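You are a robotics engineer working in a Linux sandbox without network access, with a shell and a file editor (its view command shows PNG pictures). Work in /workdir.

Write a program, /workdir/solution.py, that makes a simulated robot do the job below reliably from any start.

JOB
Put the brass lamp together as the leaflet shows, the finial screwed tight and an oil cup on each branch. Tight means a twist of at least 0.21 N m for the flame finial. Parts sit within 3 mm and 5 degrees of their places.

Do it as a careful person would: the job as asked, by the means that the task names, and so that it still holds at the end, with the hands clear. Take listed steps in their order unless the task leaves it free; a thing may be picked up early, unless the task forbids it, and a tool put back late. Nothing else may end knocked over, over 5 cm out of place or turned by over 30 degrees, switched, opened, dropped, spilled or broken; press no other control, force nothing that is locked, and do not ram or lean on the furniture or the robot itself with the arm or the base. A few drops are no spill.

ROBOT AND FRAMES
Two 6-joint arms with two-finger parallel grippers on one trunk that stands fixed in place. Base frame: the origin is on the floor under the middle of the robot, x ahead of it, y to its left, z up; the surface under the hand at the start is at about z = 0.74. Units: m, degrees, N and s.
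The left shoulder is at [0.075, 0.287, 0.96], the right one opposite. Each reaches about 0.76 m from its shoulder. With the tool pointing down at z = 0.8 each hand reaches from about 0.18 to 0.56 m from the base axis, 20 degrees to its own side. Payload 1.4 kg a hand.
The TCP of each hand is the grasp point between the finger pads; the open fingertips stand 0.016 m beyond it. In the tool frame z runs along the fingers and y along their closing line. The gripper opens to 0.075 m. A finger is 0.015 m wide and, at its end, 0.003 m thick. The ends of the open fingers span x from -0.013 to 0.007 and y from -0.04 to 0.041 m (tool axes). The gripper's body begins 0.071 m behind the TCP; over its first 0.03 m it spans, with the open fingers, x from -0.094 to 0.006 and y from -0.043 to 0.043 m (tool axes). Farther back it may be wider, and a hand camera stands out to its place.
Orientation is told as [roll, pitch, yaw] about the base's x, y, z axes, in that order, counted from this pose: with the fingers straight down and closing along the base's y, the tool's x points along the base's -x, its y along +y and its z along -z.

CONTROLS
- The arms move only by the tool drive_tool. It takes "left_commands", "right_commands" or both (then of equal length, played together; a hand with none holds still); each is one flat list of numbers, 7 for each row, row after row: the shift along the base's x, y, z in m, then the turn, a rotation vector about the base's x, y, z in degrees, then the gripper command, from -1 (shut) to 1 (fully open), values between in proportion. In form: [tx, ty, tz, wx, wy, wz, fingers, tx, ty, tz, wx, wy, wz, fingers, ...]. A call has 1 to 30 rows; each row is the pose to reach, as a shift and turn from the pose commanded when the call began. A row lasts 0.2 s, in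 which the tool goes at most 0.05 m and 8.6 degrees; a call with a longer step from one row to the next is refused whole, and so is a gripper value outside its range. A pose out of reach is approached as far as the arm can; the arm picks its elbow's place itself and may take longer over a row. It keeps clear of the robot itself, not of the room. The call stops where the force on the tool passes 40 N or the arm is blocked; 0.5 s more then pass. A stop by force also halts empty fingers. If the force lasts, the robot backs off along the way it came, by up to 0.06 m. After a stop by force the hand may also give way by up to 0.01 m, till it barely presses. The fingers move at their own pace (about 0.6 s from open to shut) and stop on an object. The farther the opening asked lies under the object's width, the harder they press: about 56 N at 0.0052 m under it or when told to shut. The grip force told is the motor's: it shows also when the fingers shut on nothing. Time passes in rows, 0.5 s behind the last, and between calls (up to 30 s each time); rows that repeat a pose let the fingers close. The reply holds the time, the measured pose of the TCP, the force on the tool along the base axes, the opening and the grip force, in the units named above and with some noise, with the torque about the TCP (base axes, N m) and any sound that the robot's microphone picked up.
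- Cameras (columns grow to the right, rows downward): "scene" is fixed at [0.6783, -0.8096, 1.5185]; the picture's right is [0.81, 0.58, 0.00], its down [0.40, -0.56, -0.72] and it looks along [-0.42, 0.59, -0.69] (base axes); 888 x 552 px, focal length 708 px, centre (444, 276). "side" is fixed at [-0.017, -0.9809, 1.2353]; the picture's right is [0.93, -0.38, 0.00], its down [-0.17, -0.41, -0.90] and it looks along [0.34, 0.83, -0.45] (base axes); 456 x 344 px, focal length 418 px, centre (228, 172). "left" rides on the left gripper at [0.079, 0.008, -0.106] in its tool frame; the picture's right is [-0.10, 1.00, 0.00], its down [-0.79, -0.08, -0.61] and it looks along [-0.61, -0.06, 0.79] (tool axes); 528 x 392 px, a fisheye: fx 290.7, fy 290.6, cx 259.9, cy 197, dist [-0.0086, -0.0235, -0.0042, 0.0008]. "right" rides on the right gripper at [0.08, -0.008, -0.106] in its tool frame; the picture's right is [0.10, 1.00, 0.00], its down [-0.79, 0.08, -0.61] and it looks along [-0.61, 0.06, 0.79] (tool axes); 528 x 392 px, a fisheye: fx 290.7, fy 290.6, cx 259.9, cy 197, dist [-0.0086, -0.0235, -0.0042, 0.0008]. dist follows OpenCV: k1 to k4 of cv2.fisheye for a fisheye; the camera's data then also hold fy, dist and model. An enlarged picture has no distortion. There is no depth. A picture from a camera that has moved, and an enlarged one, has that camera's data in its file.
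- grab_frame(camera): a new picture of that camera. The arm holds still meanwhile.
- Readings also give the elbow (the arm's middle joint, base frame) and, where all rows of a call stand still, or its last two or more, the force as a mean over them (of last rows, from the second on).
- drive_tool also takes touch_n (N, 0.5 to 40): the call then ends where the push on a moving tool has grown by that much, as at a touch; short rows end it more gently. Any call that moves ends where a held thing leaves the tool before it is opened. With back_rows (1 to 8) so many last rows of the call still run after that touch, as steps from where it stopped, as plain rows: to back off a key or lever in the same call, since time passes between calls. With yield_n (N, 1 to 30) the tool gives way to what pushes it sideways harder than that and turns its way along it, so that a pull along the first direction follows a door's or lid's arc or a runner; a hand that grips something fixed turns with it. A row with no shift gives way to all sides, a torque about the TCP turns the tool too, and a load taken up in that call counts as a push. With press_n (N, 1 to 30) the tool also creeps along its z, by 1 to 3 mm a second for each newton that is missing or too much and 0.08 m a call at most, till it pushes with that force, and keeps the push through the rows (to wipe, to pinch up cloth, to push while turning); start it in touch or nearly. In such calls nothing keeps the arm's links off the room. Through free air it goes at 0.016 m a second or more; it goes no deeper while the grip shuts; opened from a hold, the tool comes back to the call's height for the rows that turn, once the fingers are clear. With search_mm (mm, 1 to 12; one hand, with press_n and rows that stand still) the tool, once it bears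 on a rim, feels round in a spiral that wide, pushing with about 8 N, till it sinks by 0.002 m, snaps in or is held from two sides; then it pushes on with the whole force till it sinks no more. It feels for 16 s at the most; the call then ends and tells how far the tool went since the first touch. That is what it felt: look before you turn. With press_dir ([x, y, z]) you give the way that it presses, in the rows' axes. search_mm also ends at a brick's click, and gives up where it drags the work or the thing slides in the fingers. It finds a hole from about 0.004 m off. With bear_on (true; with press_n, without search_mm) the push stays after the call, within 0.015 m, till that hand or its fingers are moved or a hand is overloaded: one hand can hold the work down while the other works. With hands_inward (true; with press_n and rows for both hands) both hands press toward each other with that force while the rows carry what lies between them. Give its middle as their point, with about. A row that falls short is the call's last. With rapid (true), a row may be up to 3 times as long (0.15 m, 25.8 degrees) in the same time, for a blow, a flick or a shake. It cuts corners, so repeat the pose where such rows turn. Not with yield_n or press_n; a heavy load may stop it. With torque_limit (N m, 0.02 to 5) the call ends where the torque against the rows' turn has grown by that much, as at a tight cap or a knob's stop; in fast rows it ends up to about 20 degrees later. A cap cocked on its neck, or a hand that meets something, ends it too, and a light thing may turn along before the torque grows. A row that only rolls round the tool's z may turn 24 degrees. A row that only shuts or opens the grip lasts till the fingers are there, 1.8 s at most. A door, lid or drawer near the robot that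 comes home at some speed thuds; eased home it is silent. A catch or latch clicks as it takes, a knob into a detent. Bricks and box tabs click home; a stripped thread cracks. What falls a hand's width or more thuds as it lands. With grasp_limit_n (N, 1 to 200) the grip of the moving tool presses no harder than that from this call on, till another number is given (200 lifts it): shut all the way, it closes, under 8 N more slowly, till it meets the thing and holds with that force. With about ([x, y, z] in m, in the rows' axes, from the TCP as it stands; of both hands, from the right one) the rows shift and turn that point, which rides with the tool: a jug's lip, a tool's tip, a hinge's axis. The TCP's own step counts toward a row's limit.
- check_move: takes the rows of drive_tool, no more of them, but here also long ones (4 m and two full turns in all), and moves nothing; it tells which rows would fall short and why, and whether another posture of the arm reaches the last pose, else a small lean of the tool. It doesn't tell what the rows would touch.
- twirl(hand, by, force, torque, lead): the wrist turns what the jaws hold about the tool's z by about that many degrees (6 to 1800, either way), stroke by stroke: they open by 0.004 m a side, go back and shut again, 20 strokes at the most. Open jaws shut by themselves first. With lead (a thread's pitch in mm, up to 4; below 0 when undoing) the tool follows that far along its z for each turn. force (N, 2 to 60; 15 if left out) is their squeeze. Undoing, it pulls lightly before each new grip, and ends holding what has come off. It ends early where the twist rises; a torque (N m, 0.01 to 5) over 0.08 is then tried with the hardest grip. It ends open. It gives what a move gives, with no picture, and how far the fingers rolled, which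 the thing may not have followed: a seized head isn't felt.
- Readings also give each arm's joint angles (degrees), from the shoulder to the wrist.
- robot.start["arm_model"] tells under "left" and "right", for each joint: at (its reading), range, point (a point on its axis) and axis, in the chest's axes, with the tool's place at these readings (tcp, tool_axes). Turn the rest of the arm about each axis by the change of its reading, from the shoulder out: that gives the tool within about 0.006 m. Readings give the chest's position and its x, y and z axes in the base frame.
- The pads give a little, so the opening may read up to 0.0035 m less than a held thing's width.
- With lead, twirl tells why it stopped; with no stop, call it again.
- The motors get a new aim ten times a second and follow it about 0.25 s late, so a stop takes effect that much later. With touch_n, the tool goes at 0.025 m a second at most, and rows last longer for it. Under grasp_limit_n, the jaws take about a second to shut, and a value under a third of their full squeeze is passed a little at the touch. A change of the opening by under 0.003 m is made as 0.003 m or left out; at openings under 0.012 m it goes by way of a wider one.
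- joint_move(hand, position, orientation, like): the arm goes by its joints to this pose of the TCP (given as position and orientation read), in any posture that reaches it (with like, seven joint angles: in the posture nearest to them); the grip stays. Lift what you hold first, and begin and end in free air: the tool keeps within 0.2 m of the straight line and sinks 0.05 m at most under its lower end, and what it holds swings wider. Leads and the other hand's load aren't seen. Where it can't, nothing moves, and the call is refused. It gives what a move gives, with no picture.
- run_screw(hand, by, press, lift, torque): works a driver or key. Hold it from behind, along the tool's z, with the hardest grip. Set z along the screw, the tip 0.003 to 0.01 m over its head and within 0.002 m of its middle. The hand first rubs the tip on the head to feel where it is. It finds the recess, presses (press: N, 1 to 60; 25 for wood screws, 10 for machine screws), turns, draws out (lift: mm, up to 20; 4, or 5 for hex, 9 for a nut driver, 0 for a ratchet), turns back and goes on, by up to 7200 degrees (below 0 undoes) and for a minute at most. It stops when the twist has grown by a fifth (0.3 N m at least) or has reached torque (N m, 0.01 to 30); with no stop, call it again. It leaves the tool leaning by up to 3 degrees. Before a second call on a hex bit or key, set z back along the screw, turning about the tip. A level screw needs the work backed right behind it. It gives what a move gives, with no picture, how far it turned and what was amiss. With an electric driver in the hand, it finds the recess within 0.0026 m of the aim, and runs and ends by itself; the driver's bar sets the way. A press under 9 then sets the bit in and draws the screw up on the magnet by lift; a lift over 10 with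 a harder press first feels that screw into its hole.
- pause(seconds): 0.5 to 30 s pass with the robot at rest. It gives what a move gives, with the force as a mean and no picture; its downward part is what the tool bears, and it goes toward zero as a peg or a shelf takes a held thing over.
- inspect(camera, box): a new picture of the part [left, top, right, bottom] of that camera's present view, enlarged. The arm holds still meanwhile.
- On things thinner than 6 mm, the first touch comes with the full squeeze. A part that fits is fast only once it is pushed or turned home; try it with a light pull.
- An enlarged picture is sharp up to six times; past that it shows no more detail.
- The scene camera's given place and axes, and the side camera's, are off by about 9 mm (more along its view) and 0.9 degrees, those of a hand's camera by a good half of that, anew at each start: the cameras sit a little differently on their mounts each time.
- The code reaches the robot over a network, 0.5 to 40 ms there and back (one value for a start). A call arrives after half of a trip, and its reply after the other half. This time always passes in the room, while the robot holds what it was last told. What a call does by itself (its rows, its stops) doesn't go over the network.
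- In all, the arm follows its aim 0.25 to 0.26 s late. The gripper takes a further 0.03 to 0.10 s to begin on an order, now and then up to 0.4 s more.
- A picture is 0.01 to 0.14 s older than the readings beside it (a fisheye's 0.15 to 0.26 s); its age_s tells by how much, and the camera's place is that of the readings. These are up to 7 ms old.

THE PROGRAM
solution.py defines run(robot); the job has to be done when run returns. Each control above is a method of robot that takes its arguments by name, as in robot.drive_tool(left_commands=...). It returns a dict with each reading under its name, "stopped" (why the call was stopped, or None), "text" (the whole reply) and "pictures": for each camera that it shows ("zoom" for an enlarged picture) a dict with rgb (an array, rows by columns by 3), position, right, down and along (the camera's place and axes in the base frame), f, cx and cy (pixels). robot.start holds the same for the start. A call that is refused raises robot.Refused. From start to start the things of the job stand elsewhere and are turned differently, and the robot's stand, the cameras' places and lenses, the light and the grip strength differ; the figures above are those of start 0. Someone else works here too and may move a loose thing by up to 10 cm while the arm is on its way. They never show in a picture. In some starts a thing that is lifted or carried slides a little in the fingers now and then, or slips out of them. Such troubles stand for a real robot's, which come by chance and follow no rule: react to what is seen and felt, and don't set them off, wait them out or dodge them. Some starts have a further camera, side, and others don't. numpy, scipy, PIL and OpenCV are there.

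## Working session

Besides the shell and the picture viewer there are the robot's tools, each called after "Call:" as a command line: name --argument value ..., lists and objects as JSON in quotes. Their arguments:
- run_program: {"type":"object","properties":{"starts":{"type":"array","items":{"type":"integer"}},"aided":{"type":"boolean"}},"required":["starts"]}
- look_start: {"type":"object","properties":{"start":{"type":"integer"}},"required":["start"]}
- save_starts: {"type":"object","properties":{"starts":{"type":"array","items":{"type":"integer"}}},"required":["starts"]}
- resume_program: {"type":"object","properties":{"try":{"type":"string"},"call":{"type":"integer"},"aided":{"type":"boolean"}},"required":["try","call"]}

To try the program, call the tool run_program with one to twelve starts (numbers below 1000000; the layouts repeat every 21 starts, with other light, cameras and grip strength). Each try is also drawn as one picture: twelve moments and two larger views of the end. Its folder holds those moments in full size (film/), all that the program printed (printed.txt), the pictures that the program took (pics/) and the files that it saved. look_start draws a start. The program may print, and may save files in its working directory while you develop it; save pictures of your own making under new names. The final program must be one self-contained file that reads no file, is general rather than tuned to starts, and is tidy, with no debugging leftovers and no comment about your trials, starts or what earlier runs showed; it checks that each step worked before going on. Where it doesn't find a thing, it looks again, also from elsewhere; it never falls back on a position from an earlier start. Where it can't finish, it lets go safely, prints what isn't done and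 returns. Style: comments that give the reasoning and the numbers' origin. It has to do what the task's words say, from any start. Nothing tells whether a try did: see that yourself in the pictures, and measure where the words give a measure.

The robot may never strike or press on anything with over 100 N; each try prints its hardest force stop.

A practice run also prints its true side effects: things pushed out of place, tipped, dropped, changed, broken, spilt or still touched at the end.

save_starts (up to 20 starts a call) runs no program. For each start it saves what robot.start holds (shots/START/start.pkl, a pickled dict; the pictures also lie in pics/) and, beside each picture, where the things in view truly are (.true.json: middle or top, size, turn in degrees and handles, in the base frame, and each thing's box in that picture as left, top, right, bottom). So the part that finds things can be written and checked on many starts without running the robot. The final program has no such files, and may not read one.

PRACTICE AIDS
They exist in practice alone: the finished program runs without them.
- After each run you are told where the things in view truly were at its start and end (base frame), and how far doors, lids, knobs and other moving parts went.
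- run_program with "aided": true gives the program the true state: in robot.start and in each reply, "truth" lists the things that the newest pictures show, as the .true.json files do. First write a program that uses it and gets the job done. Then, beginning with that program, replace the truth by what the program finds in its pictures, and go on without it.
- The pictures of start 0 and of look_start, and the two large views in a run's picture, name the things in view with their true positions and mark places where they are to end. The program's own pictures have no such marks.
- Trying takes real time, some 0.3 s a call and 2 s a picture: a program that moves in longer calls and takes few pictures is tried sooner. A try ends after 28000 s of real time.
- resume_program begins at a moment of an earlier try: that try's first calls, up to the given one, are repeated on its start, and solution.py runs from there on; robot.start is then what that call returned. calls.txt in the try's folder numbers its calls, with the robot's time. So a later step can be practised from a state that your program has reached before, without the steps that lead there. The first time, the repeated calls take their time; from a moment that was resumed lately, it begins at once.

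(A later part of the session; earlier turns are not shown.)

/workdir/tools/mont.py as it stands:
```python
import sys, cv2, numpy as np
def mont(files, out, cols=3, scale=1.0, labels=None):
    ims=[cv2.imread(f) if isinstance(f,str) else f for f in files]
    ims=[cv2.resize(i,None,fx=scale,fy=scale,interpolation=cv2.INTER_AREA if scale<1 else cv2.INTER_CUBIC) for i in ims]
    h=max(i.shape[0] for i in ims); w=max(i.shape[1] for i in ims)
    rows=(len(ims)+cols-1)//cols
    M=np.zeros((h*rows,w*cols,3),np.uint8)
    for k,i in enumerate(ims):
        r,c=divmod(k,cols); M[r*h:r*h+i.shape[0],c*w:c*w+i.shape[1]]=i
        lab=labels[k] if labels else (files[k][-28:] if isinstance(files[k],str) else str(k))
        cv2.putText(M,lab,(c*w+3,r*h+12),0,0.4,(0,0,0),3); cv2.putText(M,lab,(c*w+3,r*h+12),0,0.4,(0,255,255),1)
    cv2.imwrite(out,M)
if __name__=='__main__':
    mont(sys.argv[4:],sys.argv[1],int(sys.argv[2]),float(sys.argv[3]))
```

View /workdir/v/a.png

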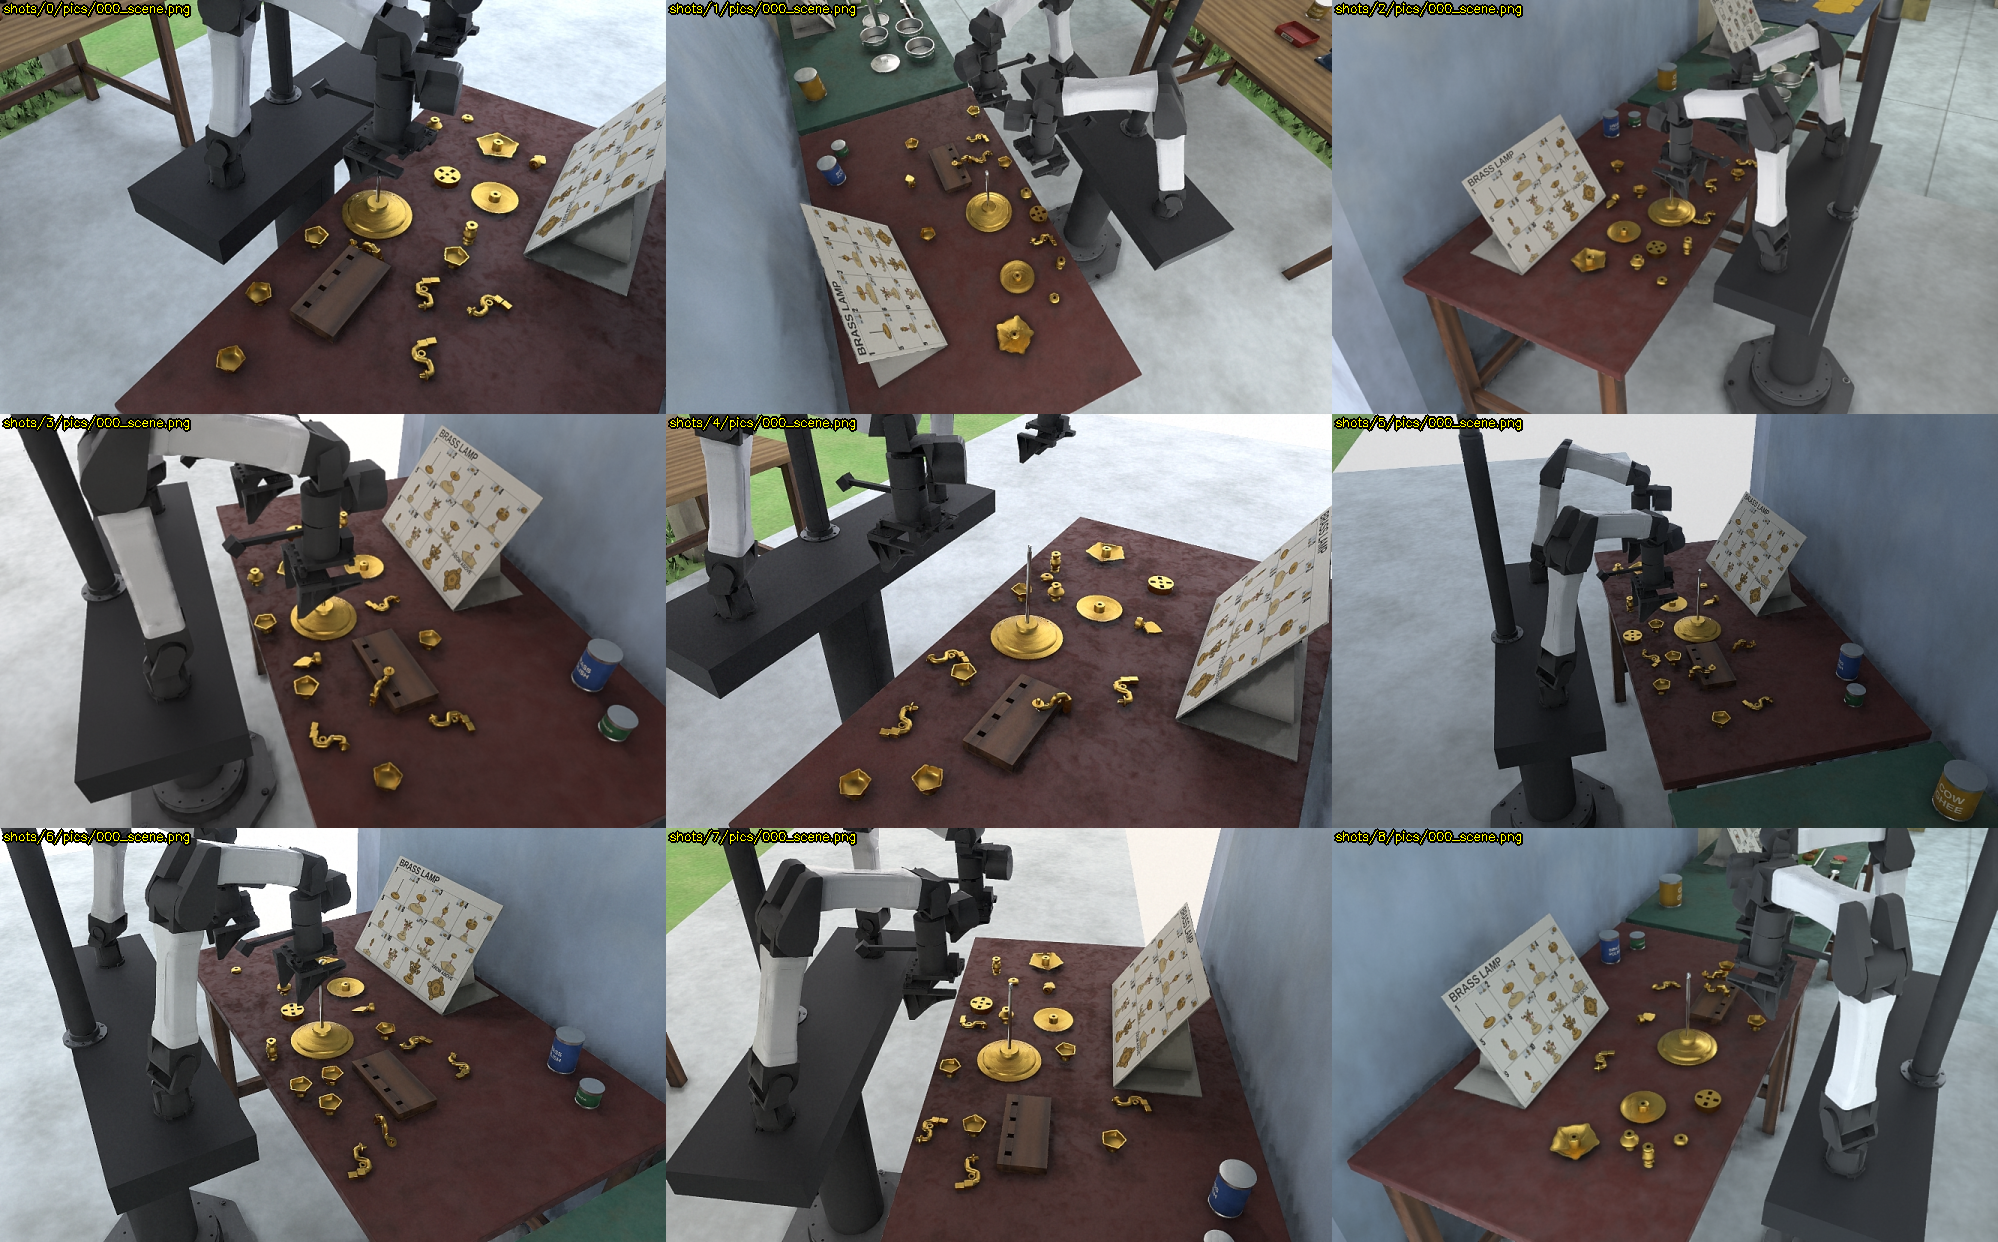

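View /workdir/v/b.png

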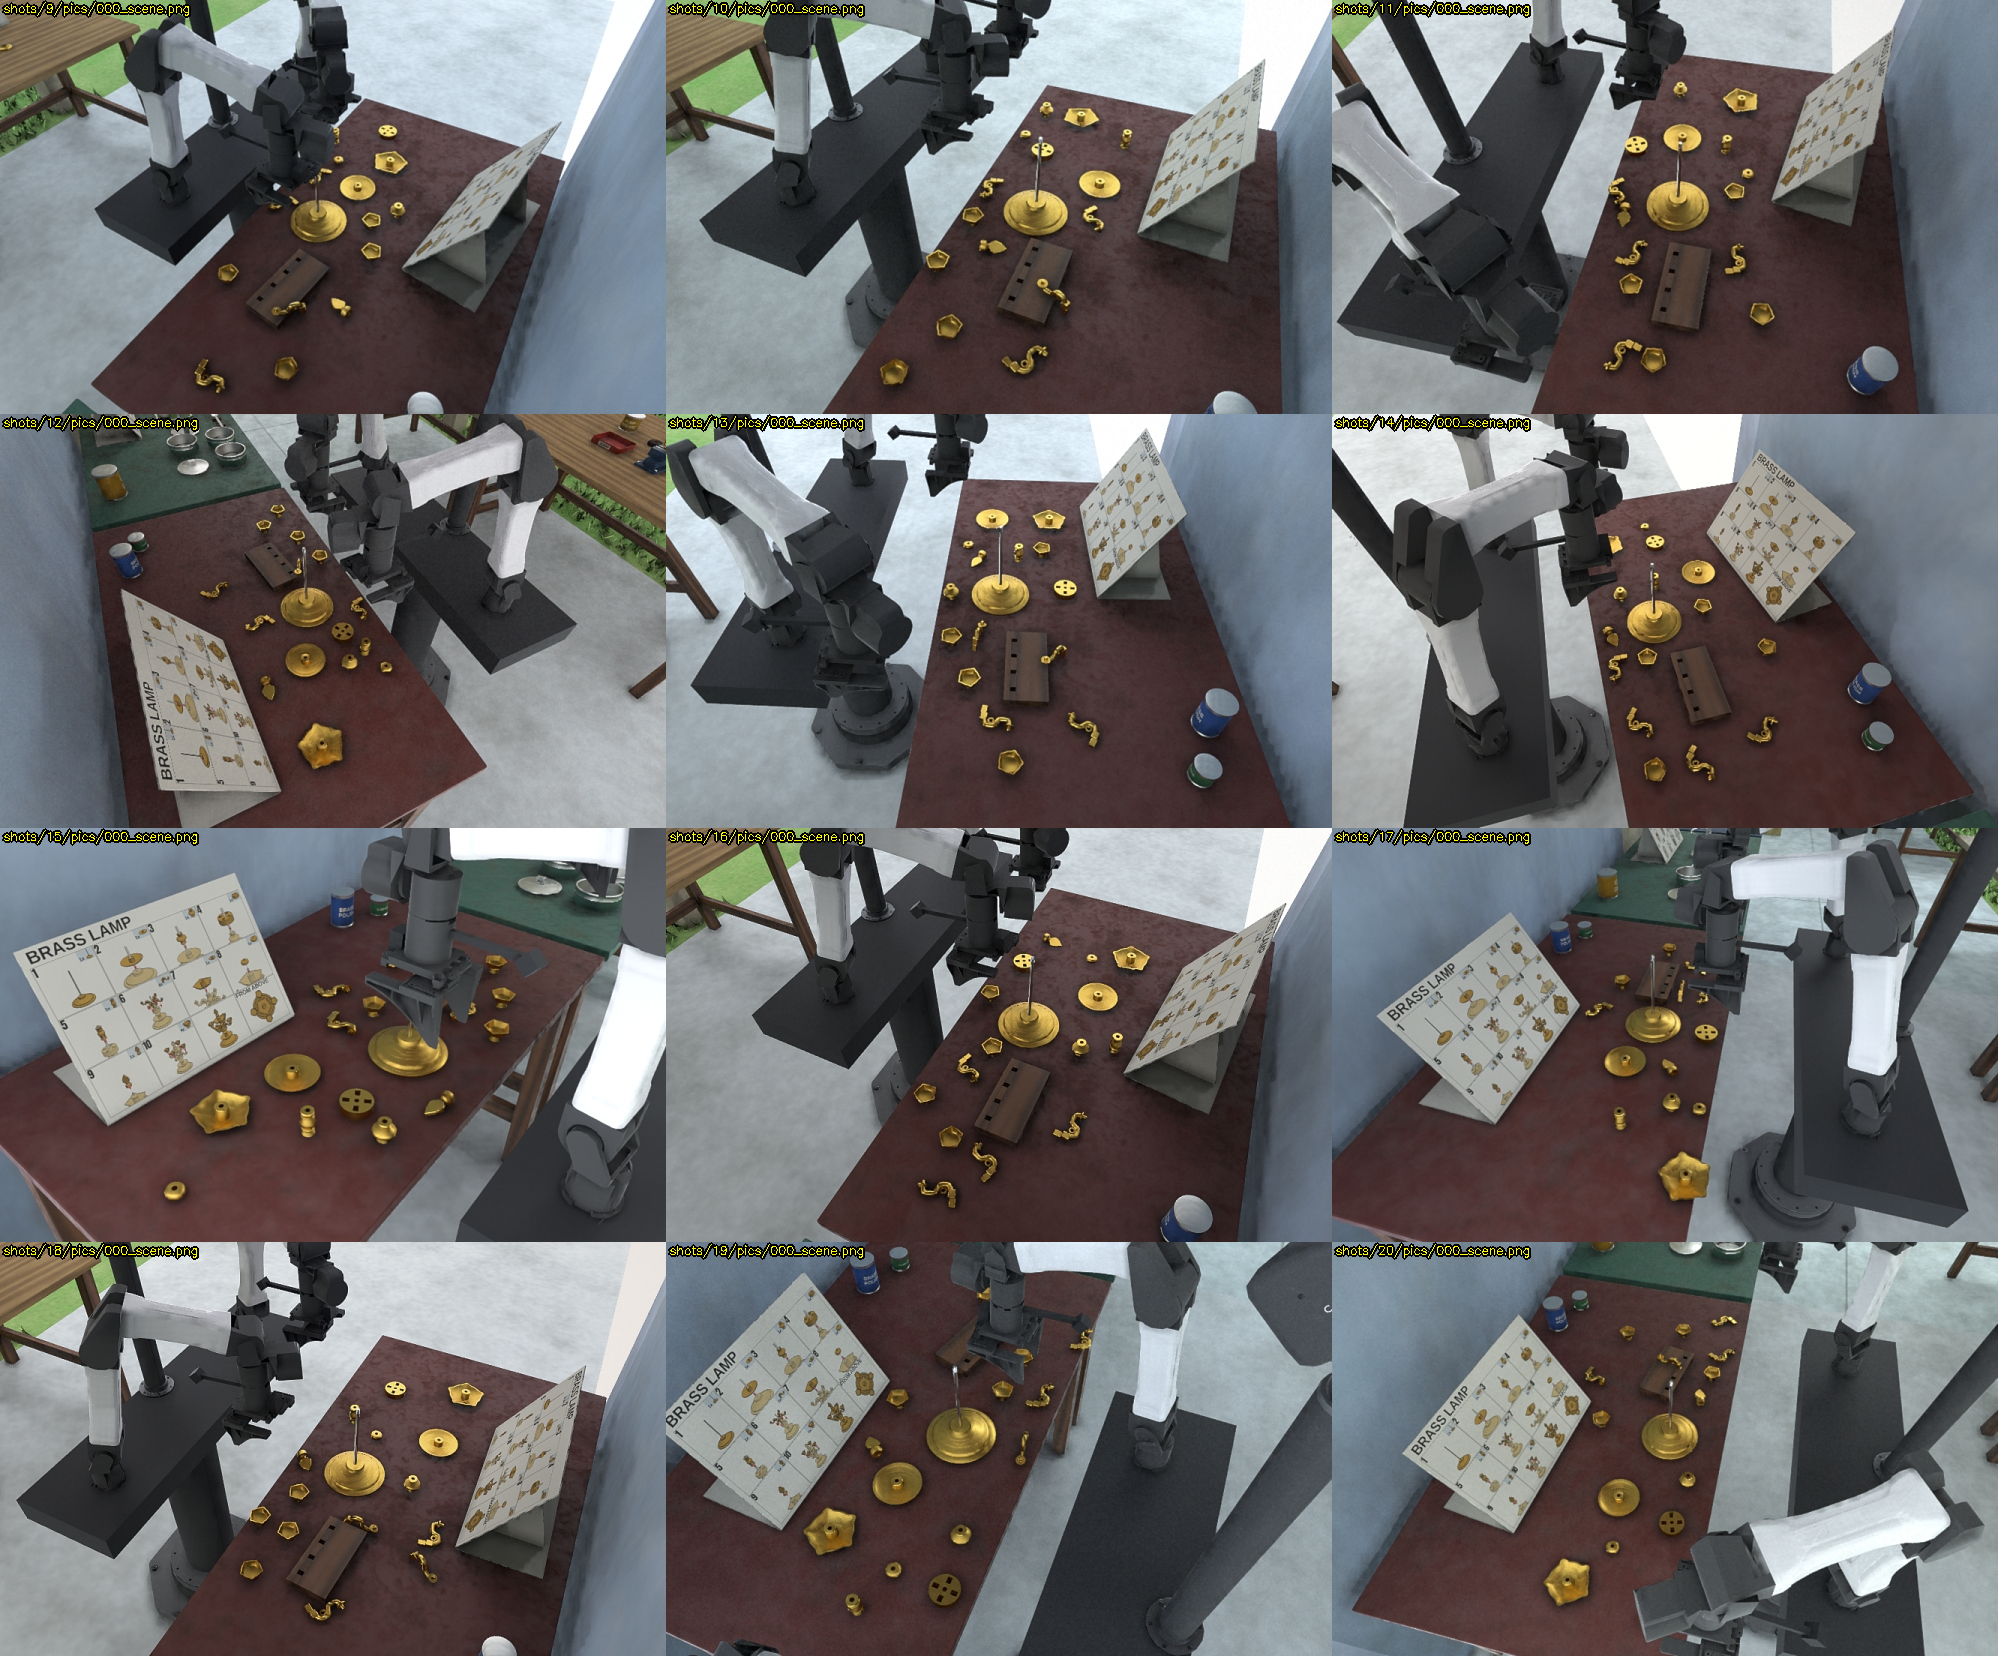

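```bash
cd /workdir; python3 - <<'E'
import json,pickle,collections
import numpy as np
for s in range(0,21):
    d=json.load(open(f'/workdir/shots/{s}/pics/000_scene.true.json'))
    st=pickle.load(open(f'shots/{s}/start.pkl','rb'))
    T=d['things']
    print(s,'foot',T[0]['centre'][:2],'cams',list(st['pictures']),'L',st['left_position'],'R',st['right_position'],'scene',st['pictures']['scene']['position'],round(st['pictures']['scene']['f']))
    print('    br',[(t['centre'],int(t['yaw']),t['tilt']) for t in T if 'branch' in t['name'] and 'ring' not in t['name']])
    print('    tilts',{t['name']:t['tilt'] for t in T if t['tilt'] and t['name']!='lamp branch'}, 'sizes', set(tuple(t['size']) for t in T)==set(tuple(t['size']) for t in json.load(open(f'/workdir/shots/0/pics/000_scene.true.json'))['things']))
E
cat > solution.py <<'E'
import numpy as np
def run(robot):
    p=robot.start['pictures']['scene']
    print(p['rgb'].shape)
    for box in ([20,50,400,420],[20,150,210,300],[190,80,380,230],[60,260,250,410],[200,190,400,340],[230,330,480,450],[420,320,660,450]):
        r=robot.inspect(camera='scene',box=box)
        z=r['pictures']['zoom']; print({k:(v if k!='rgb' else v.shape) for k,v in z.items()}, r['text'][:300])
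E
```

```text
0 foot [0.293, -0.113] cams ['scene', 'right', 'left', 'side'] L [0.2618, 0.0821, 1.0125] R [0.3268, -0.2207, 0.9648] scene [ 0.6783 -0.8096  1.5185] 708
    br [([0.587, -0.21, 0.748], -106, 90), ([0.486, -0.243, 0.748], -54, 90), ([0.335, -0.224, 0.753], 179, 21), ([0.547, -0.363, 0.748], -45, 90)]
    tilts {'flame finial': 101} sizes True
1 foot [0.501, 0.038] cams ['scene', 'right', 'left', 'side'] L [0.3225, 0.0844, 0.9651] R [0.3465, -0.1882, 0.9641] scene [0.7124 0.5849 1.7217] 466
    br [([0.393, 0.206, 0.748], -4, 90), ([0.419, -0.264, 0.748], -1, 90), ([0.513, -0.171, 0.767], 10, 3), ([0.432, -0.183, 0.748], -159, 90)]
    tilts {'flame finial': 101} sizes True
2 foot [0.45, 0.09] cams ['scene', 'right', 'left', 'side'] L [0.3197, 0.2288, 0.9633] R [0.2647, -0.0672, 0.9632] scene [-0.1811  1.3543  1.8333] 758
    br [([0.337, -0.277, 0.748], 28, 90), ([0.439, -0.253, 0.748], -2, 90), ([0.343, 0.073, 0.748], -93, 90), ([0.389, -0.095, 0.748], 131, 90)]
    tilts {'flame finial': 101} sizes True
3 foot [0.388, -0.106] cams ['scene', 'right', 'left', 'side'] L [0.2673, 0.0489, 0.9658] R [0.2855, -0.2715, 0.9641] scene [ 0.1378 -0.8463  1.4508] 608
    br [([0.537, -0.107, 0.748], 19, 90), ([0.425, -0.348, 0.767], 39, 3), ([0.515, -0.454, 0.748], 174, 90), ([0.299, -0.413, 0.748], -30, 90)]
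    tilts {'flame finial': 101} sizes True
4 foot [0.485, 0.042] cams ['scene', 'right', 'left', 'side'] L [0.2418, 0.4836, 0.962] R [0.3102, -0.1214, 0.9633] scene [ 0.8899 -0.7204  1.4211] 708
    br [([0.417, -0.278, 0.748], 111, 90), ([0.63, -0.128, 0.767], -126, 3), ([0.39, -0.108, 0.748], -125, 90), ([0.724, -0.007, 0.748], -59, 90)]
    tilts {'flame finial': 101} sizes True
5 foot [0.528, 0.065] cams ['scene', 'right', 'left', 'side'] L [0.3353, 0.2076, 0.9649] R [0.3076, -0.121, 0.9644] scene [ 0.0689 -1.3589  1.765 ] 758
    br [([0.588, -0.31, 0.748], 19, 90), ([0.47, -0.176, 0.767], -10, 3), ([0.635, -0.07, 0.753], 11, 21), ([0.345, -0.056, 0.748], 129, 90)]
    tilts {'flame finial': 101} sizes True
6 foot [0.45, -0.11] cams ['scene', 'right', 'left', 'side'] L [0.2672, 0.0601, 0.9643] R [0.3408, -0.1984, 0.9634] scene [-0.0318 -1.0815  1.5631] 758
    br [([0.415, -0.444, 0.753], -96, 21), ([0.631, -0.234, 0.748], -163, 90), ([0.335, -0.48, 0.748], 72, 90), ([0.668, -0.344, 0.748], 91, 90)]
    tilts {'flame finial': 101} sizes True
7 foot [0.451, 0.046] cams ['scene', 'right', 'left', 'side'] L [0.2961, 0.2618, 0.964] R [0.2682, -0.0505, 0.9629] scene [ 0.5306 -0.964   1.6186] 758
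    br [([0.348, 0.174, 0.748], -3, 90), ([0.317, -0.197, 0.748], -96, 90), ([0.725, -0.071, 0.748], -168, 90), ([0.407, -0.289, 0.748], 101, 90)]
    tilts {'flame finial': 101} sizes True
8 foot [0.486, -0.028] cams ['scene', 'right', 'left', 'side'] L [0.2475, 0.1138, 1.023] R [0.3053, -0.133, 1.0088] scene [0.0715 1.0265 1.6305] 758
    br [([0.648, 0.11, 0.748], 118, 90), ([0.65, -0.259, 0.748], 57, 90), ([0.495, -0.264, 0.768], 1, 4), ([0.528, -0.335, 0.767], 32, 3)]
    tilts {'flame finial': 101} sizes True
9 foot [0.35, -0.11] cams ['scene', 'right', 'left', 'side'] L [0.2729, 0.0263, 0.9646] R [0.3143, -0.2414, 0.9639] scene [ 0.7735 -0.7385  1.6013] 572
    br [([0.267, 0.033, 0.748], -80, 90), ([0.444, -0.384, 0.767], -130, 3), ([0.235, -0.113, 0.748], -109, 90), ([0.388, -0.576, 0.748], 7, 90)]
    tilts {'flame finial': 101} sizes True
10 foot [0.499, -0.044] cams ['scene', 'right', 'left', 'side'] L [0.3066, 0.1307, 1.0107] R [0.3103, -0.1241, 0.9638] scene [ 0.7192 -0.7698  1.5115] 603
    br [([0.637, -0.018, 0.748], -39, 90), ([0.371, -0.014, 0.748], -77, 90), ([0.614, -0.268, 0.767], 161, 3), ([0.609, -0.398, 0.748], 65, 90)]
    tilts {'flame finial': 101} sizes True
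11 foot [0.456, 0.033] cams ['scene', 'right', 'left', 'side'] L [0.2997, 0.1466, 0.9649] R [0.2746, -0.4448, 1.0047] scene [ 0.5601 -0.6426  1.6464] 626
    br [([0.609, -0.09, 0.748], 104, 90), ([0.308, 0.041, 0.748], -53, 90), ([0.419, -0.356, 0.748], -107, 90), ([0.382, -0.12, 0.748], 76, 90)]
    tilts {'flame finial': 101} sizes True
12 foot [0.451, 0.013] cams ['scene', 'right', 'left', 'side'] L [0.3302, 0.2149, 0.9631] R [0.318, -0.0997, 0.9634] scene [0.71   0.6858 1.5663] 499
    br [([0.418, -0.121, 0.766], 62, 3), ([0.315, 0.089, 0.748], 97, 90), ([0.596, 0.021, 0.748], 22, 90), ([0.669, -0.161, 0.748], -150, 90)]
    tilts {'flame finial': 101} sizes True
13 foot [0.489, -0.042] cams ['scene', 'right', 'left', 'side'] L [0.311, 0.1252, 0.9637] R [0.2458, -0.481, 0.9834] scene [ 0.5179 -0.852   1.5423] 584
    br [([0.499, -0.413, 0.748], -11, 90), ([0.619, -0.26, 0.766], -136, 2), ([0.671, -0.426, 0.748], 151, 90), ([0.444, -0.192, 0.753], 79, 21)]
    tilts {'flame finial': 101} sizes True
14 foot [0.45, -0.01] cams ['scene', 'right', 'left', 'side'] L [0.2979, 0.1515, 1.001] R [0.2622, -0.0786, 1.0058] scene [ 0.3155 -0.6498  1.5631] 504
    br [([0.351, -0.294, 0.748], -42, 90), ([0.614, -0.374, 0.748], 45, 90), ([0.326, -0.136, 0.748], -96, 90), ([0.456, -0.414, 0.748], -47, 90)]
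    tilts {'flame finial': 101} sizes True
15 foot [0.45, 0.09] cams ['scene', 'right', 'left', 'side'] L [0.2879, 0.2723, 0.9896] R [0.2983, -0.3958, 0.9583] scene [0.0226 0.8252 1.426 ] 758
    br [([0.631, -0.162, 0.748], 67, 90), ([0.435, -0.085, 0.748], 75, 90), ([0.593, 0.105, 0.748], -176, 90), ([0.689, 0.022, 0.748], -122, 90)]
    tilts {'flame finial': 101} sizes True
16 foot [0.45, -0.11] cams ['scene', 'right', 'left', 'side'] L [0.3179, 0.0994, 0.9643] R [0.3389, -0.2025, 0.9632] scene [ 0.7116 -0.817   1.5986] 609
    br [([0.638, -0.332, 0.748], 86, 90), ([0.457, -0.575, 0.748], -159, 90), ([0.385, -0.294, 0.748], -23, 90), ([0.505, -0.481, 0.748], 155, 90)]
    tilts {'flame finial': 101} sizes True
17 foot [0.526, 0.009] cams ['scene', 'right', 'left', 'side'] L [0.3103, 0.1219, 0.9641] R [0.3434, -0.1916, 0.9634] scene [0.324  0.7853 1.4406] 522
    br [([0.403, -0.141, 0.748], 87, 90), ([0.48, -0.151, 0.753], -85, 21), ([0.688, -0.004, 0.748], 72, 90), ([0.464, -0.284, 0.748], -1, 90)]
    tilts {'flame finial': 101} sizes True
18 foot [0.497, 0.046] cams ['scene', 'right', 'left', 'side'] L [0.2925, 0.1611, 1.0154] R [0.3067, -0.1249, 0.9635] scene [ 0.8478 -0.8289  1.8131] 758
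    br [([0.577, -0.101, 0.753], 8, 21), ([0.595, -0.316, 0.748], 57, 90), ([0.743, -0.144, 0.753], -31, 21), ([0.729, -0.046, 0.748], 98, 90)]
    tilts {'flame finial': 101} sizes True
19 foot [0.45, -0.29] cams ['scene', 'right', 'left', 'side'] L [0.3154, 0.3474, 0.9614] R [0.3249, -0.3431, 0.9639] scene [0.1024 0.3665 1.7518] 758
    br [([0.325, -0.456, 0.748], -89, 90), ([0.291, -0.665, 0.748], -80, 90), ([0.444, -0.64, 0.748], -60, 90), ([0.31, -0.299, 0.753], 100, 21)]
    tilts {'flame finial': 101} sizes True
20 foot [0.478, -0.052] cams ['scene', 'right', 'left', 'side'] L [0.2763, 0.4442, 1.0044] R [0.2465, -0.4806, 0.9632] scene [0.3504 0.5842 1.6623] 565
    br [([0.386, -0.387, 0.748], -131, 90), ([0.734, -0.206, 0.748], 163, 90), ([0.535, -0.293, 0.768], -11, 4), ([0.41, -0.532, 0.748], 43, 90)]
    tilts {'flame finial': 101} sizes True
```

Call:
run_program --starts '[15]'

```text
start 15: the program ran to its end; ended at 0 s after 7 calls; force stops 0; side effects: none; picture: runs/003_start15/film.png
truly, at the start (base frame, m): lamp foot middle [0.45, 0.09, 0.849], turned -90.0 degrees; drip dish middle [0.572, 0.279, 0.75], turned 167.0 degrees; stout lamp stem middle [0.359, 0.297, 0.76], turned 180.0 degrees; branch ring middle [0.434, 0.27, 0.749], turned -147.0 degrees; slim lamp stem middle [0.461, 0.362, 0.765], turned 51.0 degrees; star oil bowl middle [0.593, 0.427, 0.753], turned 130.0 degrees; lamp bead middle [0.53, 0.574, 0.747], turned -76.0 degrees; lamp branch middle [0.631, -0.162, 0.748], turned 67.0 degrees; small oil cup middle [0.341, -0.053, 0.754], turned -101.0 degrees; lamp branch middle [0.435, -0.085, 0.748], turned 75.0 degrees; small oil cup middle [0.574, 0.031, 0.754], turned 169.0 degrees; lamp branch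 middle [0.593, 0.105, 0.748], turned -176.0 degrees; small oil cup middle [0.383, -0.166, 0.754], turned -124.0 degrees; lamp branch middle [0.689, 0.022, 0.748], turned -122.0 degrees; small oil cup middle [0.458, -0.282, 0.754], turned 75.0 degrees; flame finial middle [0.328, 0.186, 0.749], turned 162.0 degrees
truly, at the end (base frame, m): lamp foot middle [0.45, 0.09, 0.849], turned -90.0 degrees; drip dish middle [0.572, 0.279, 0.75], turned 167.0 degrees; stout lamp stem middle [0.359, 0.297, 0.76], turned 180.0 degrees; branch ring middle [0.434, 0.27, 0.749], turned -147.0 degrees; slim lamp stem middle [0.461, 0.362, 0.765], turned 51.0 degrees; star oil bowl middle [0.593, 0.427, 0.753], turned 130.0 degrees; lamp bead middle [0.53, 0.574, 0.747], turned -76.0 degrees; lamp branch middle [0.631, -0.162, 0.748], turned 67.0 degrees; small oil cup middle [0.341, -0.053, 0.754], turned -101.0 degrees; lamp branch middle [0.435, -0.085, 0.748], turned 75.0 degrees; small oil cup middle [0.574, 0.031, 0.754], turned 169.0 degrees; lamp branch middle [0.593, 0.105, 0.748], turned -176.0 degrees; small oil cup middle [0.383, -0.166, 0.754], turned -124.0 degrees; lamp branch middle [0.689, 0.022, 0.748], turned -122.0 degrees; small oil cup middle [0.458, -0.282, 0.754], turned 75.0 degrees; flame finial middle [0.328, 0.186, 0.749], turned 162.0 degrees
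(552, 888, 3)
{'position': array([0.0226, 0.8252, 1.426 ]), 'right': array([-0.7796, -0.6263,  0.    ]), 'down': array([-0.3811,  0.4744, -0.7935]), 'along': array([ 0.497 , -0.6186, -0.6085]), 'f': 1131.3, 'cx': 662.4, 'cy': 337.2, 'age_s': 0.093, 'rgb': (552, 888, 3)} 1.49 times; it has an f, cx and cy of its own
{'position': array([0.0226, 0.8252, 1.426 ]), 'right': array([-0.7796, -0.6263,  0.    ]), 'down': array([-0.3811,  0.4744, -0.7935]), 'along': array([ 0.497 , -0.6186, -0.6085]), 'f': 2790.6, 'cx': 1633.9, 'cy': 463.7, 'age_s': 0.077, 'rgb': (552, 888, 3)} 3.68 times; it has an f, cx and cy of its own
{'position': array([0.0226, 0.8252, 1.426 ]), 'right': array([-0.7796, -0.6263,  0.    ]), 'down': array([-0.3811,  0.4744, -0.7935]), 'along': array([ 0.497 , -0.6186, -0.6085]), 'f': 2790.6, 'cx': 1029.1, 'cy': 721.3, 'age_s': 0.07, 'rgb': (552, 888, 3)} 3.68 times; it has an f, cx and cy of its own
{'position': array([0.0226, 0.8252, 1.426 ]), 'right': array([-0.7796, -0.6263,  0.    ]), 'down': array([-0.3811,  0.4744, -0.7935]), 'along': array([ 0.497 , -0.6186, -0.6085]), 'f': 2790.6, 'cx': 1507.5, 'cy': 58.9, 'age_s': 0.054, 'rgb': (552, 888, 3)} 3.68 times; it has an f, cx and cy of its own
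{'position': array([0.0226, 0.8252, 1.426 ]), 'right': array([-0.7796, -0.6263,  0.    ]), 'down': array([-0.3811,  0.4744, -0.7935]), 'along': array([ 0.497 , -0.6186, -0.6085]), 'f': 2790.6, 'cx': 973.9, 'cy': 316.5, 'age_s': 0.114, 'rgb': (552, 888, 3)} 3.68 times; it has an f, cx and cy of its own
{'position': array([0.0226, 0.8252, 1.426 ]), 'right': array([-0.7796, -0.6263,  0.    ]), 'down': array([-0.3811,  0.4744, -0.7935]), 'along': array([ 0.497 , -0.6186, -0.6085]), 'f': 2693.5, 'cx': 760.1, 'cy': -128.9, 'age_s': 0.098, 'rgb': (552, 888, 3)} 3.55 times; it has an f, cx and cy of its own
{'position': array([0.0226, 0.8252, 1.426 ]), 'right': array([-0.7796, -0.6263,  0.    ]), 'down': array([-0.3811,  0.4744, -0.7935]), 'along': array([ 0.497 , -0.6186, -0.6085]), 'f': 2805.7, 'cx': 88.8, 'cy': -127.3, 'age_s': 0.081, 'rgb': (552, 888, 3)} 3.70 times; it has an f, cx and cy of its own
```

```bash
cd /workdir; ls -R runs/003_start15 | head -40; cat runs/003_start15/calls.txt; python3 tools/mont.py v/a.png 2 1 runs/003_start15/pics/00[2-5]*zoom*.png;  python3 tools/mont.py v/b.png 2 1 runs/003_start15/pics/00[67]*zoom*.png
```

```text
runs/003_start15:
calls.txt
film
film.png
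pics
printed.txt
solution.py

runs/003_start15/film:
00_0s.png
01_0s.png
02_0s.png
03_0s.png
04_0s.png
05_0s.png
06_0s.png
07_0s.png
08_0s.png
09_0s.png
10_0s.png
11_0s.png

runs/003_start15/pics:
000_left.json
000_left.png
000_right.json
000_right.png
000_scene.json
000_scene.png
000_side.json
000_side.png
001_zoom.json
001_zoom.png
002_zoom.json
002_zoom.png
003_zoom.json
003_zoom.png
004_zoom.json
004_zoom.png
005_zoom.json
1 0.1 s inspect
2 0.1 s inspect
3 0.2 s inspect
4 0.2 s inspect
5 0.3 s inspect
6 0.3 s inspect
7 0.4 s inspect
```

View /workdir/v/a.png

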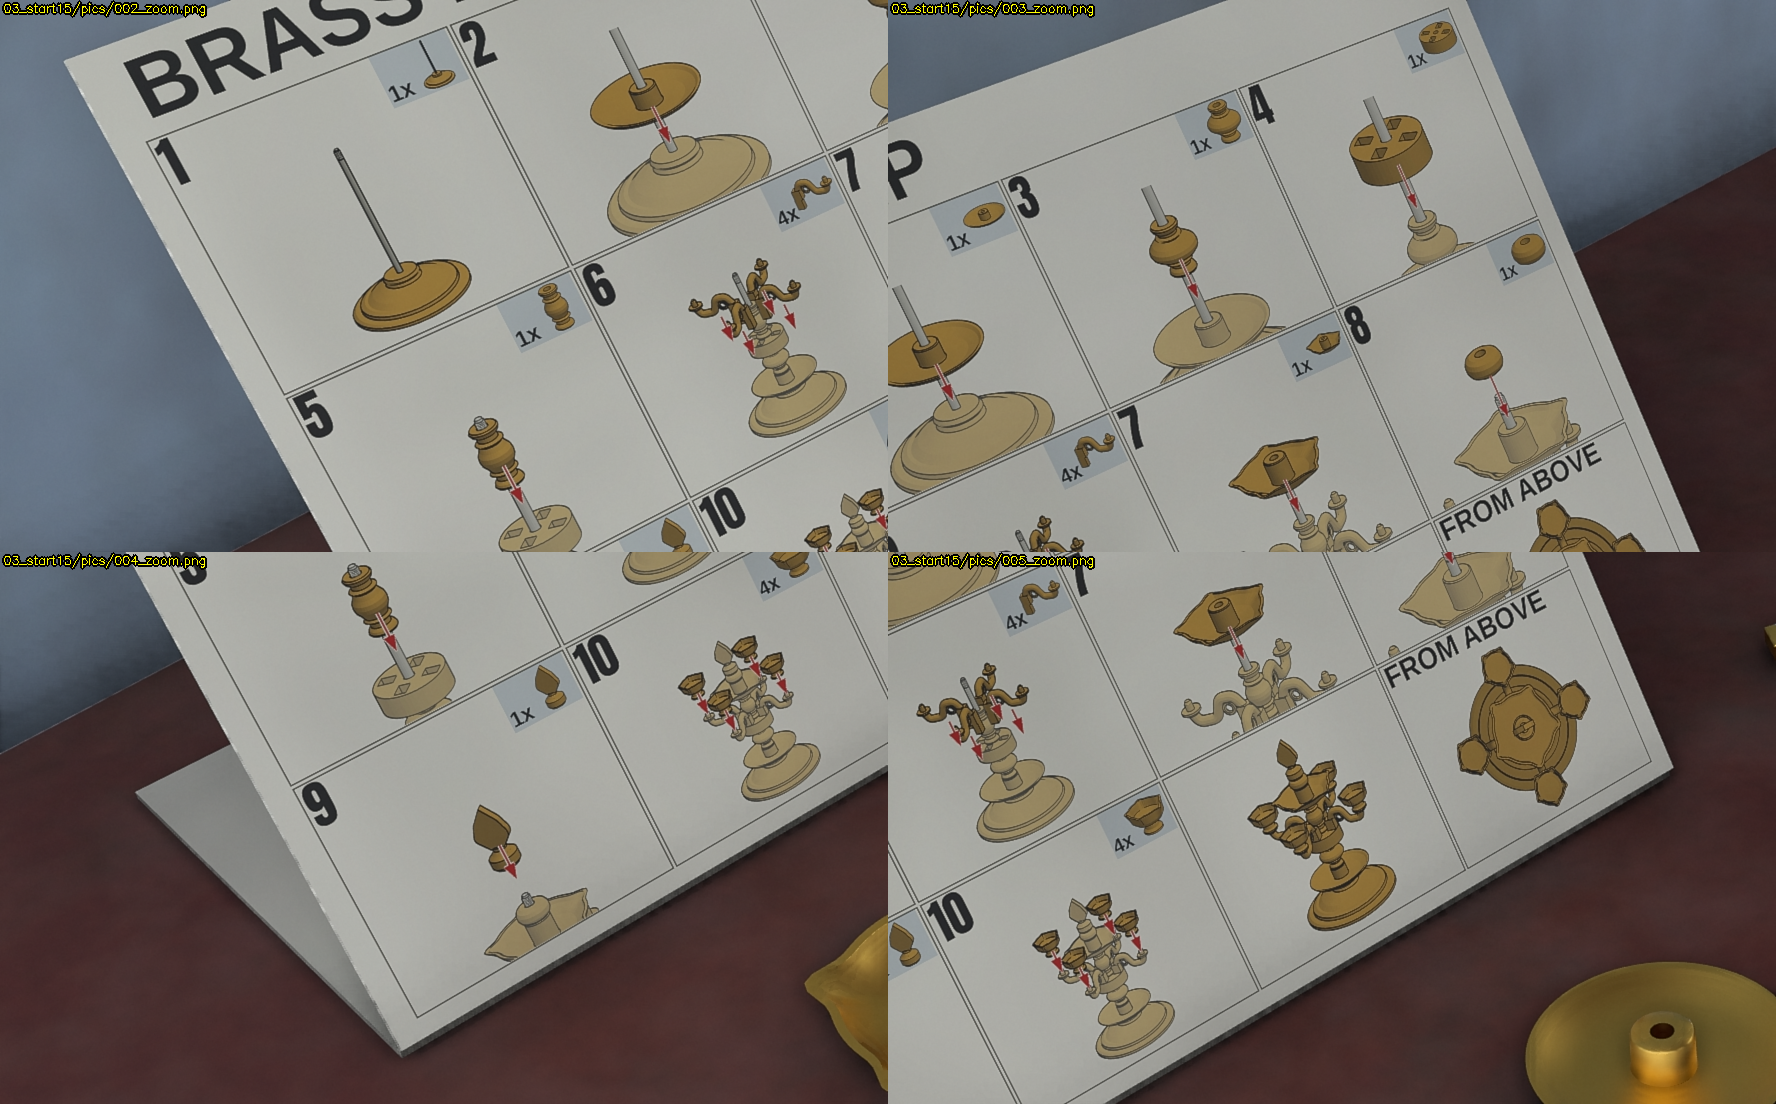

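View /workdir/v/b.png

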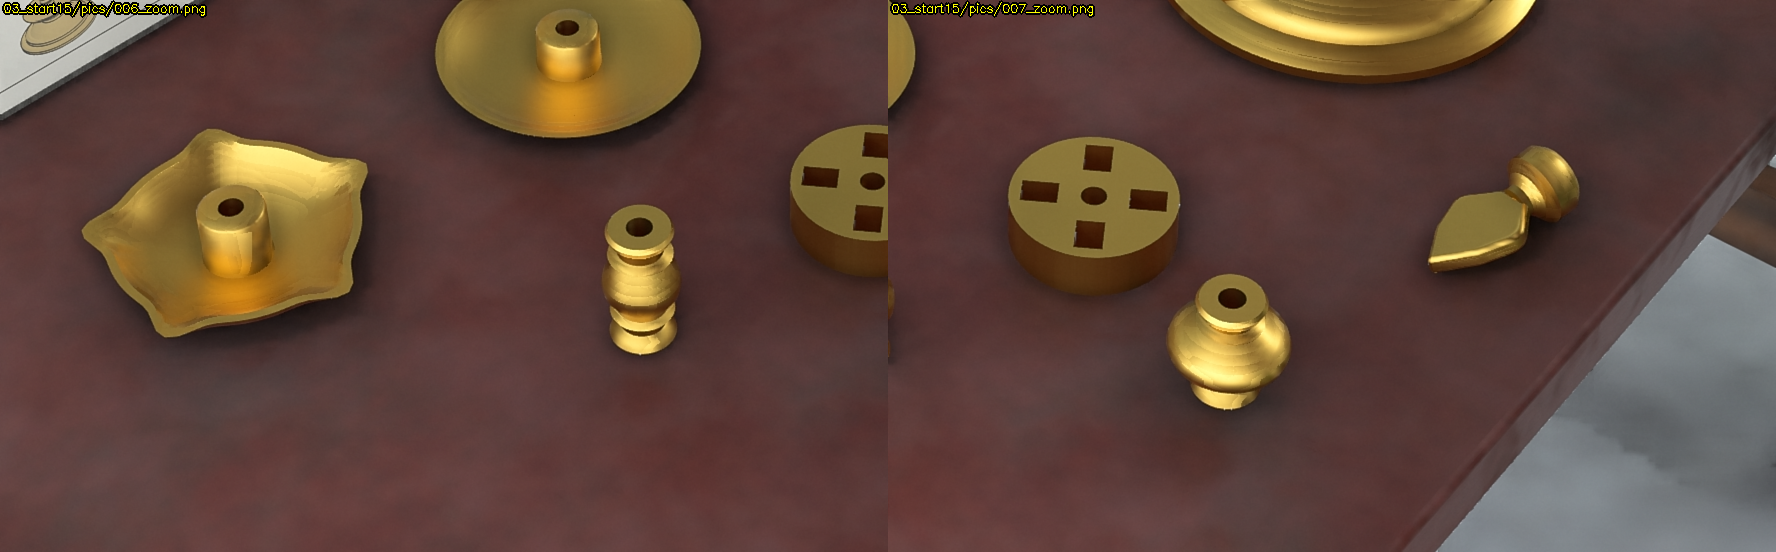

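```bash
cd /workdir; pip list 2>/dev/null | head -40; which gcc g++ cc clang; python3 - <<'E'
import json,pickle,collections
import numpy as np
for s in range(0,21):
    T=json.load(open(f'/workdir/shots/{s}/pics/000_scene.true.json'))['things']
    out=[]
    for t in T:
        c=np.array(t['centre'][:2]); dl=np.linalg.norm(c-[.06,.3]); dr=np.linalg.norm(c-[.06,-.3])
        if t['name']=='lamp foot': out.append('foot L%.2f R%.2f |'%(dl,dr))
        elif min(dl,dr)>0.55 or min(dl,dr)<0.22: out.append('%s %s%.2f'%(t['name'].split()[-1],'L' if dl<dr else 'R',min(dl,dr)))
    print(s,' '.join(out))
E
cat > solution.py <<'E'
import numpy as np, time, os, socket
def run(robot):
    print(os.getcwd(), os.cpu_count(), os.listdir('.'))
    t0=time.time()
    def show(r,tag):
        print(tag, round(time.time()-t0,2), r['t'], r['right_position'], r['right_orientation'], r['right_contact_force'], r['right_joint angles'], r['stopped'], list(r.get('pictures',{})))
    r=robot.drive_tool(right_commands=[0,0,0.0,0,0,0,1]); show(r,'hold'); print(r['text'])
    r=robot.drive_tool(right_commands=[0,-0.03,0.0,0,0,0,1,0,-0.06,0,0,0,0,1]); show(r,'mv')
    for ax in range(3):
      for sg in (1,-1):
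        for k in range(5):
            row=[0,0,0,0,0,0,1]; row[ax]=0.002*sg
            r=robot.drive_tool(right_commands=row); show(r,'ax%d %d'%(ax,sg))
    r=robot.grab_frame(camera='right'); print(time.time()-t0, r['text'], r.keys())
    r=robot.inspect(camera='right',box=[130,100,400,300]); print(time.time()-t0, r['text'], {k:(v if k!='rgb' else v.shape) for k,v in r['pictures']['zoom'].items()})
    r=robot.inspect(camera='right',box=[0,0,528,392]); print(time.time()-t0, r['text'], {k:(v if k!='rgb' else v.shape) for k,v in r['pictures']['zoom'].items()})
    r=robot.inspect(camera='right',box=[40,40,120,100]); print(time.time()-t0, r['text'], {k:(v if k!='rgb' else v.shape) for k,v in r['pictures']['zoom'].items()})
    r=robot.inspect(camera='side',box=[150,100,300,200]); print(time.time()-t0, r['text'], {k:(v if k!='rgb' else v.shape) for k,v in r['pictures']['zoom'].items()})
    r=robot.check_move(right_commands=[0.1,0,0,0,0,0,1,0.2,0,0,0,0,0,1,0.4,0,0,0,0,0,1]); print(time.time()-t0, r)
    r=robot.pause(seconds=0.5); print(time.time()-t0, r['text'])
E
```

```text
0 foot L0.47 R0.30 | stem L0.21 cup R0.18 cup R0.22
1 foot L0.51 R0.56 | cup L0.70 cup R0.59 finial R0.65
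2 foot L0.44 R0.55 | cup R0.56 cup L0.58 cup R0.72 finial L0.60
3 foot L0.52 R0.38 | dish L0.55
4 foot L0.50 R0.55 | ring L0.60 branch R0.60 branch R0.73 finial L0.64
5 foot L0.52 R0.59 | bead L0.56 branch R0.62 finial L0.56
6 foot L0.57 R0.43 | dish L0.60 bowl L0.56 branch R0.57 branch R0.61 finial R0.59
7 foot L0.47 R0.52 | cup L0.57 branch R0.70 cup R0.63
8 foot L0.54 R0.51 | branch L0.62 branch R0.59 finial R0.61
9 foot L0.50 R0.35 | stem L0.18 cup R0.22
10 foot L0.56 R0.51 | dish L0.59 stem L0.58 branch R0.64 branch R0.55 branch R0.56
11 foot L0.48 R0.52 | bead L0.57 branch R0.59 cup L0.57 cup R0.62
12 foot L0.49 R0.50 | branch L0.60 branch R0.62 finial L0.59
13 foot L0.55 R0.50 | ring R0.66 bowl L0.57 cup L0.57 branch R0.56 branch R0.62
14 foot L0.50 R0.49 | dish L0.59 cup R0.61 branch R0.56 cup R0.66
15 foot L0.44 R0.55 | branch R0.59 cup L0.58 branch L0.57 branch L0.69
16 foot L0.57 R0.43 | dish L0.58 stem R0.56 stem R0.64 bowl L0.56 branch R0.58
17 foot L0.55 R0.56 | cup R0.62 branch R0.69
18 foot L0.51 R0.56 | dish L0.60 stem L0.63 bowl L0.62 branch R0.55 branch R0.70 branch R0.72
19 foot L0.71 R0.39 | bowl L0.60 cup R0.56 cup R0.65 finial R0.56
20 foot L0.55 R0.49 | cup R0.66 branch R0.68 cup R0.64
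which: no gcc in (/usr/local/sbin:/usr/local/bin:/usr/sbin:/usr/bin:/sbin:/bin)
which: no g++ in (/usr/local/sbin:/usr/local/bin:/usr/sbin:/usr/bin:/sbin:/bin)
which: no cc in (/usr/local/sbin:/usr/local/bin:/usr/sbin:/usr/bin:/sbin:/bin)
which: no clang in (/usr/local/sbin:/usr/local/bin:/usr/sbin:/usr/bin:/sbin:/bin)
```

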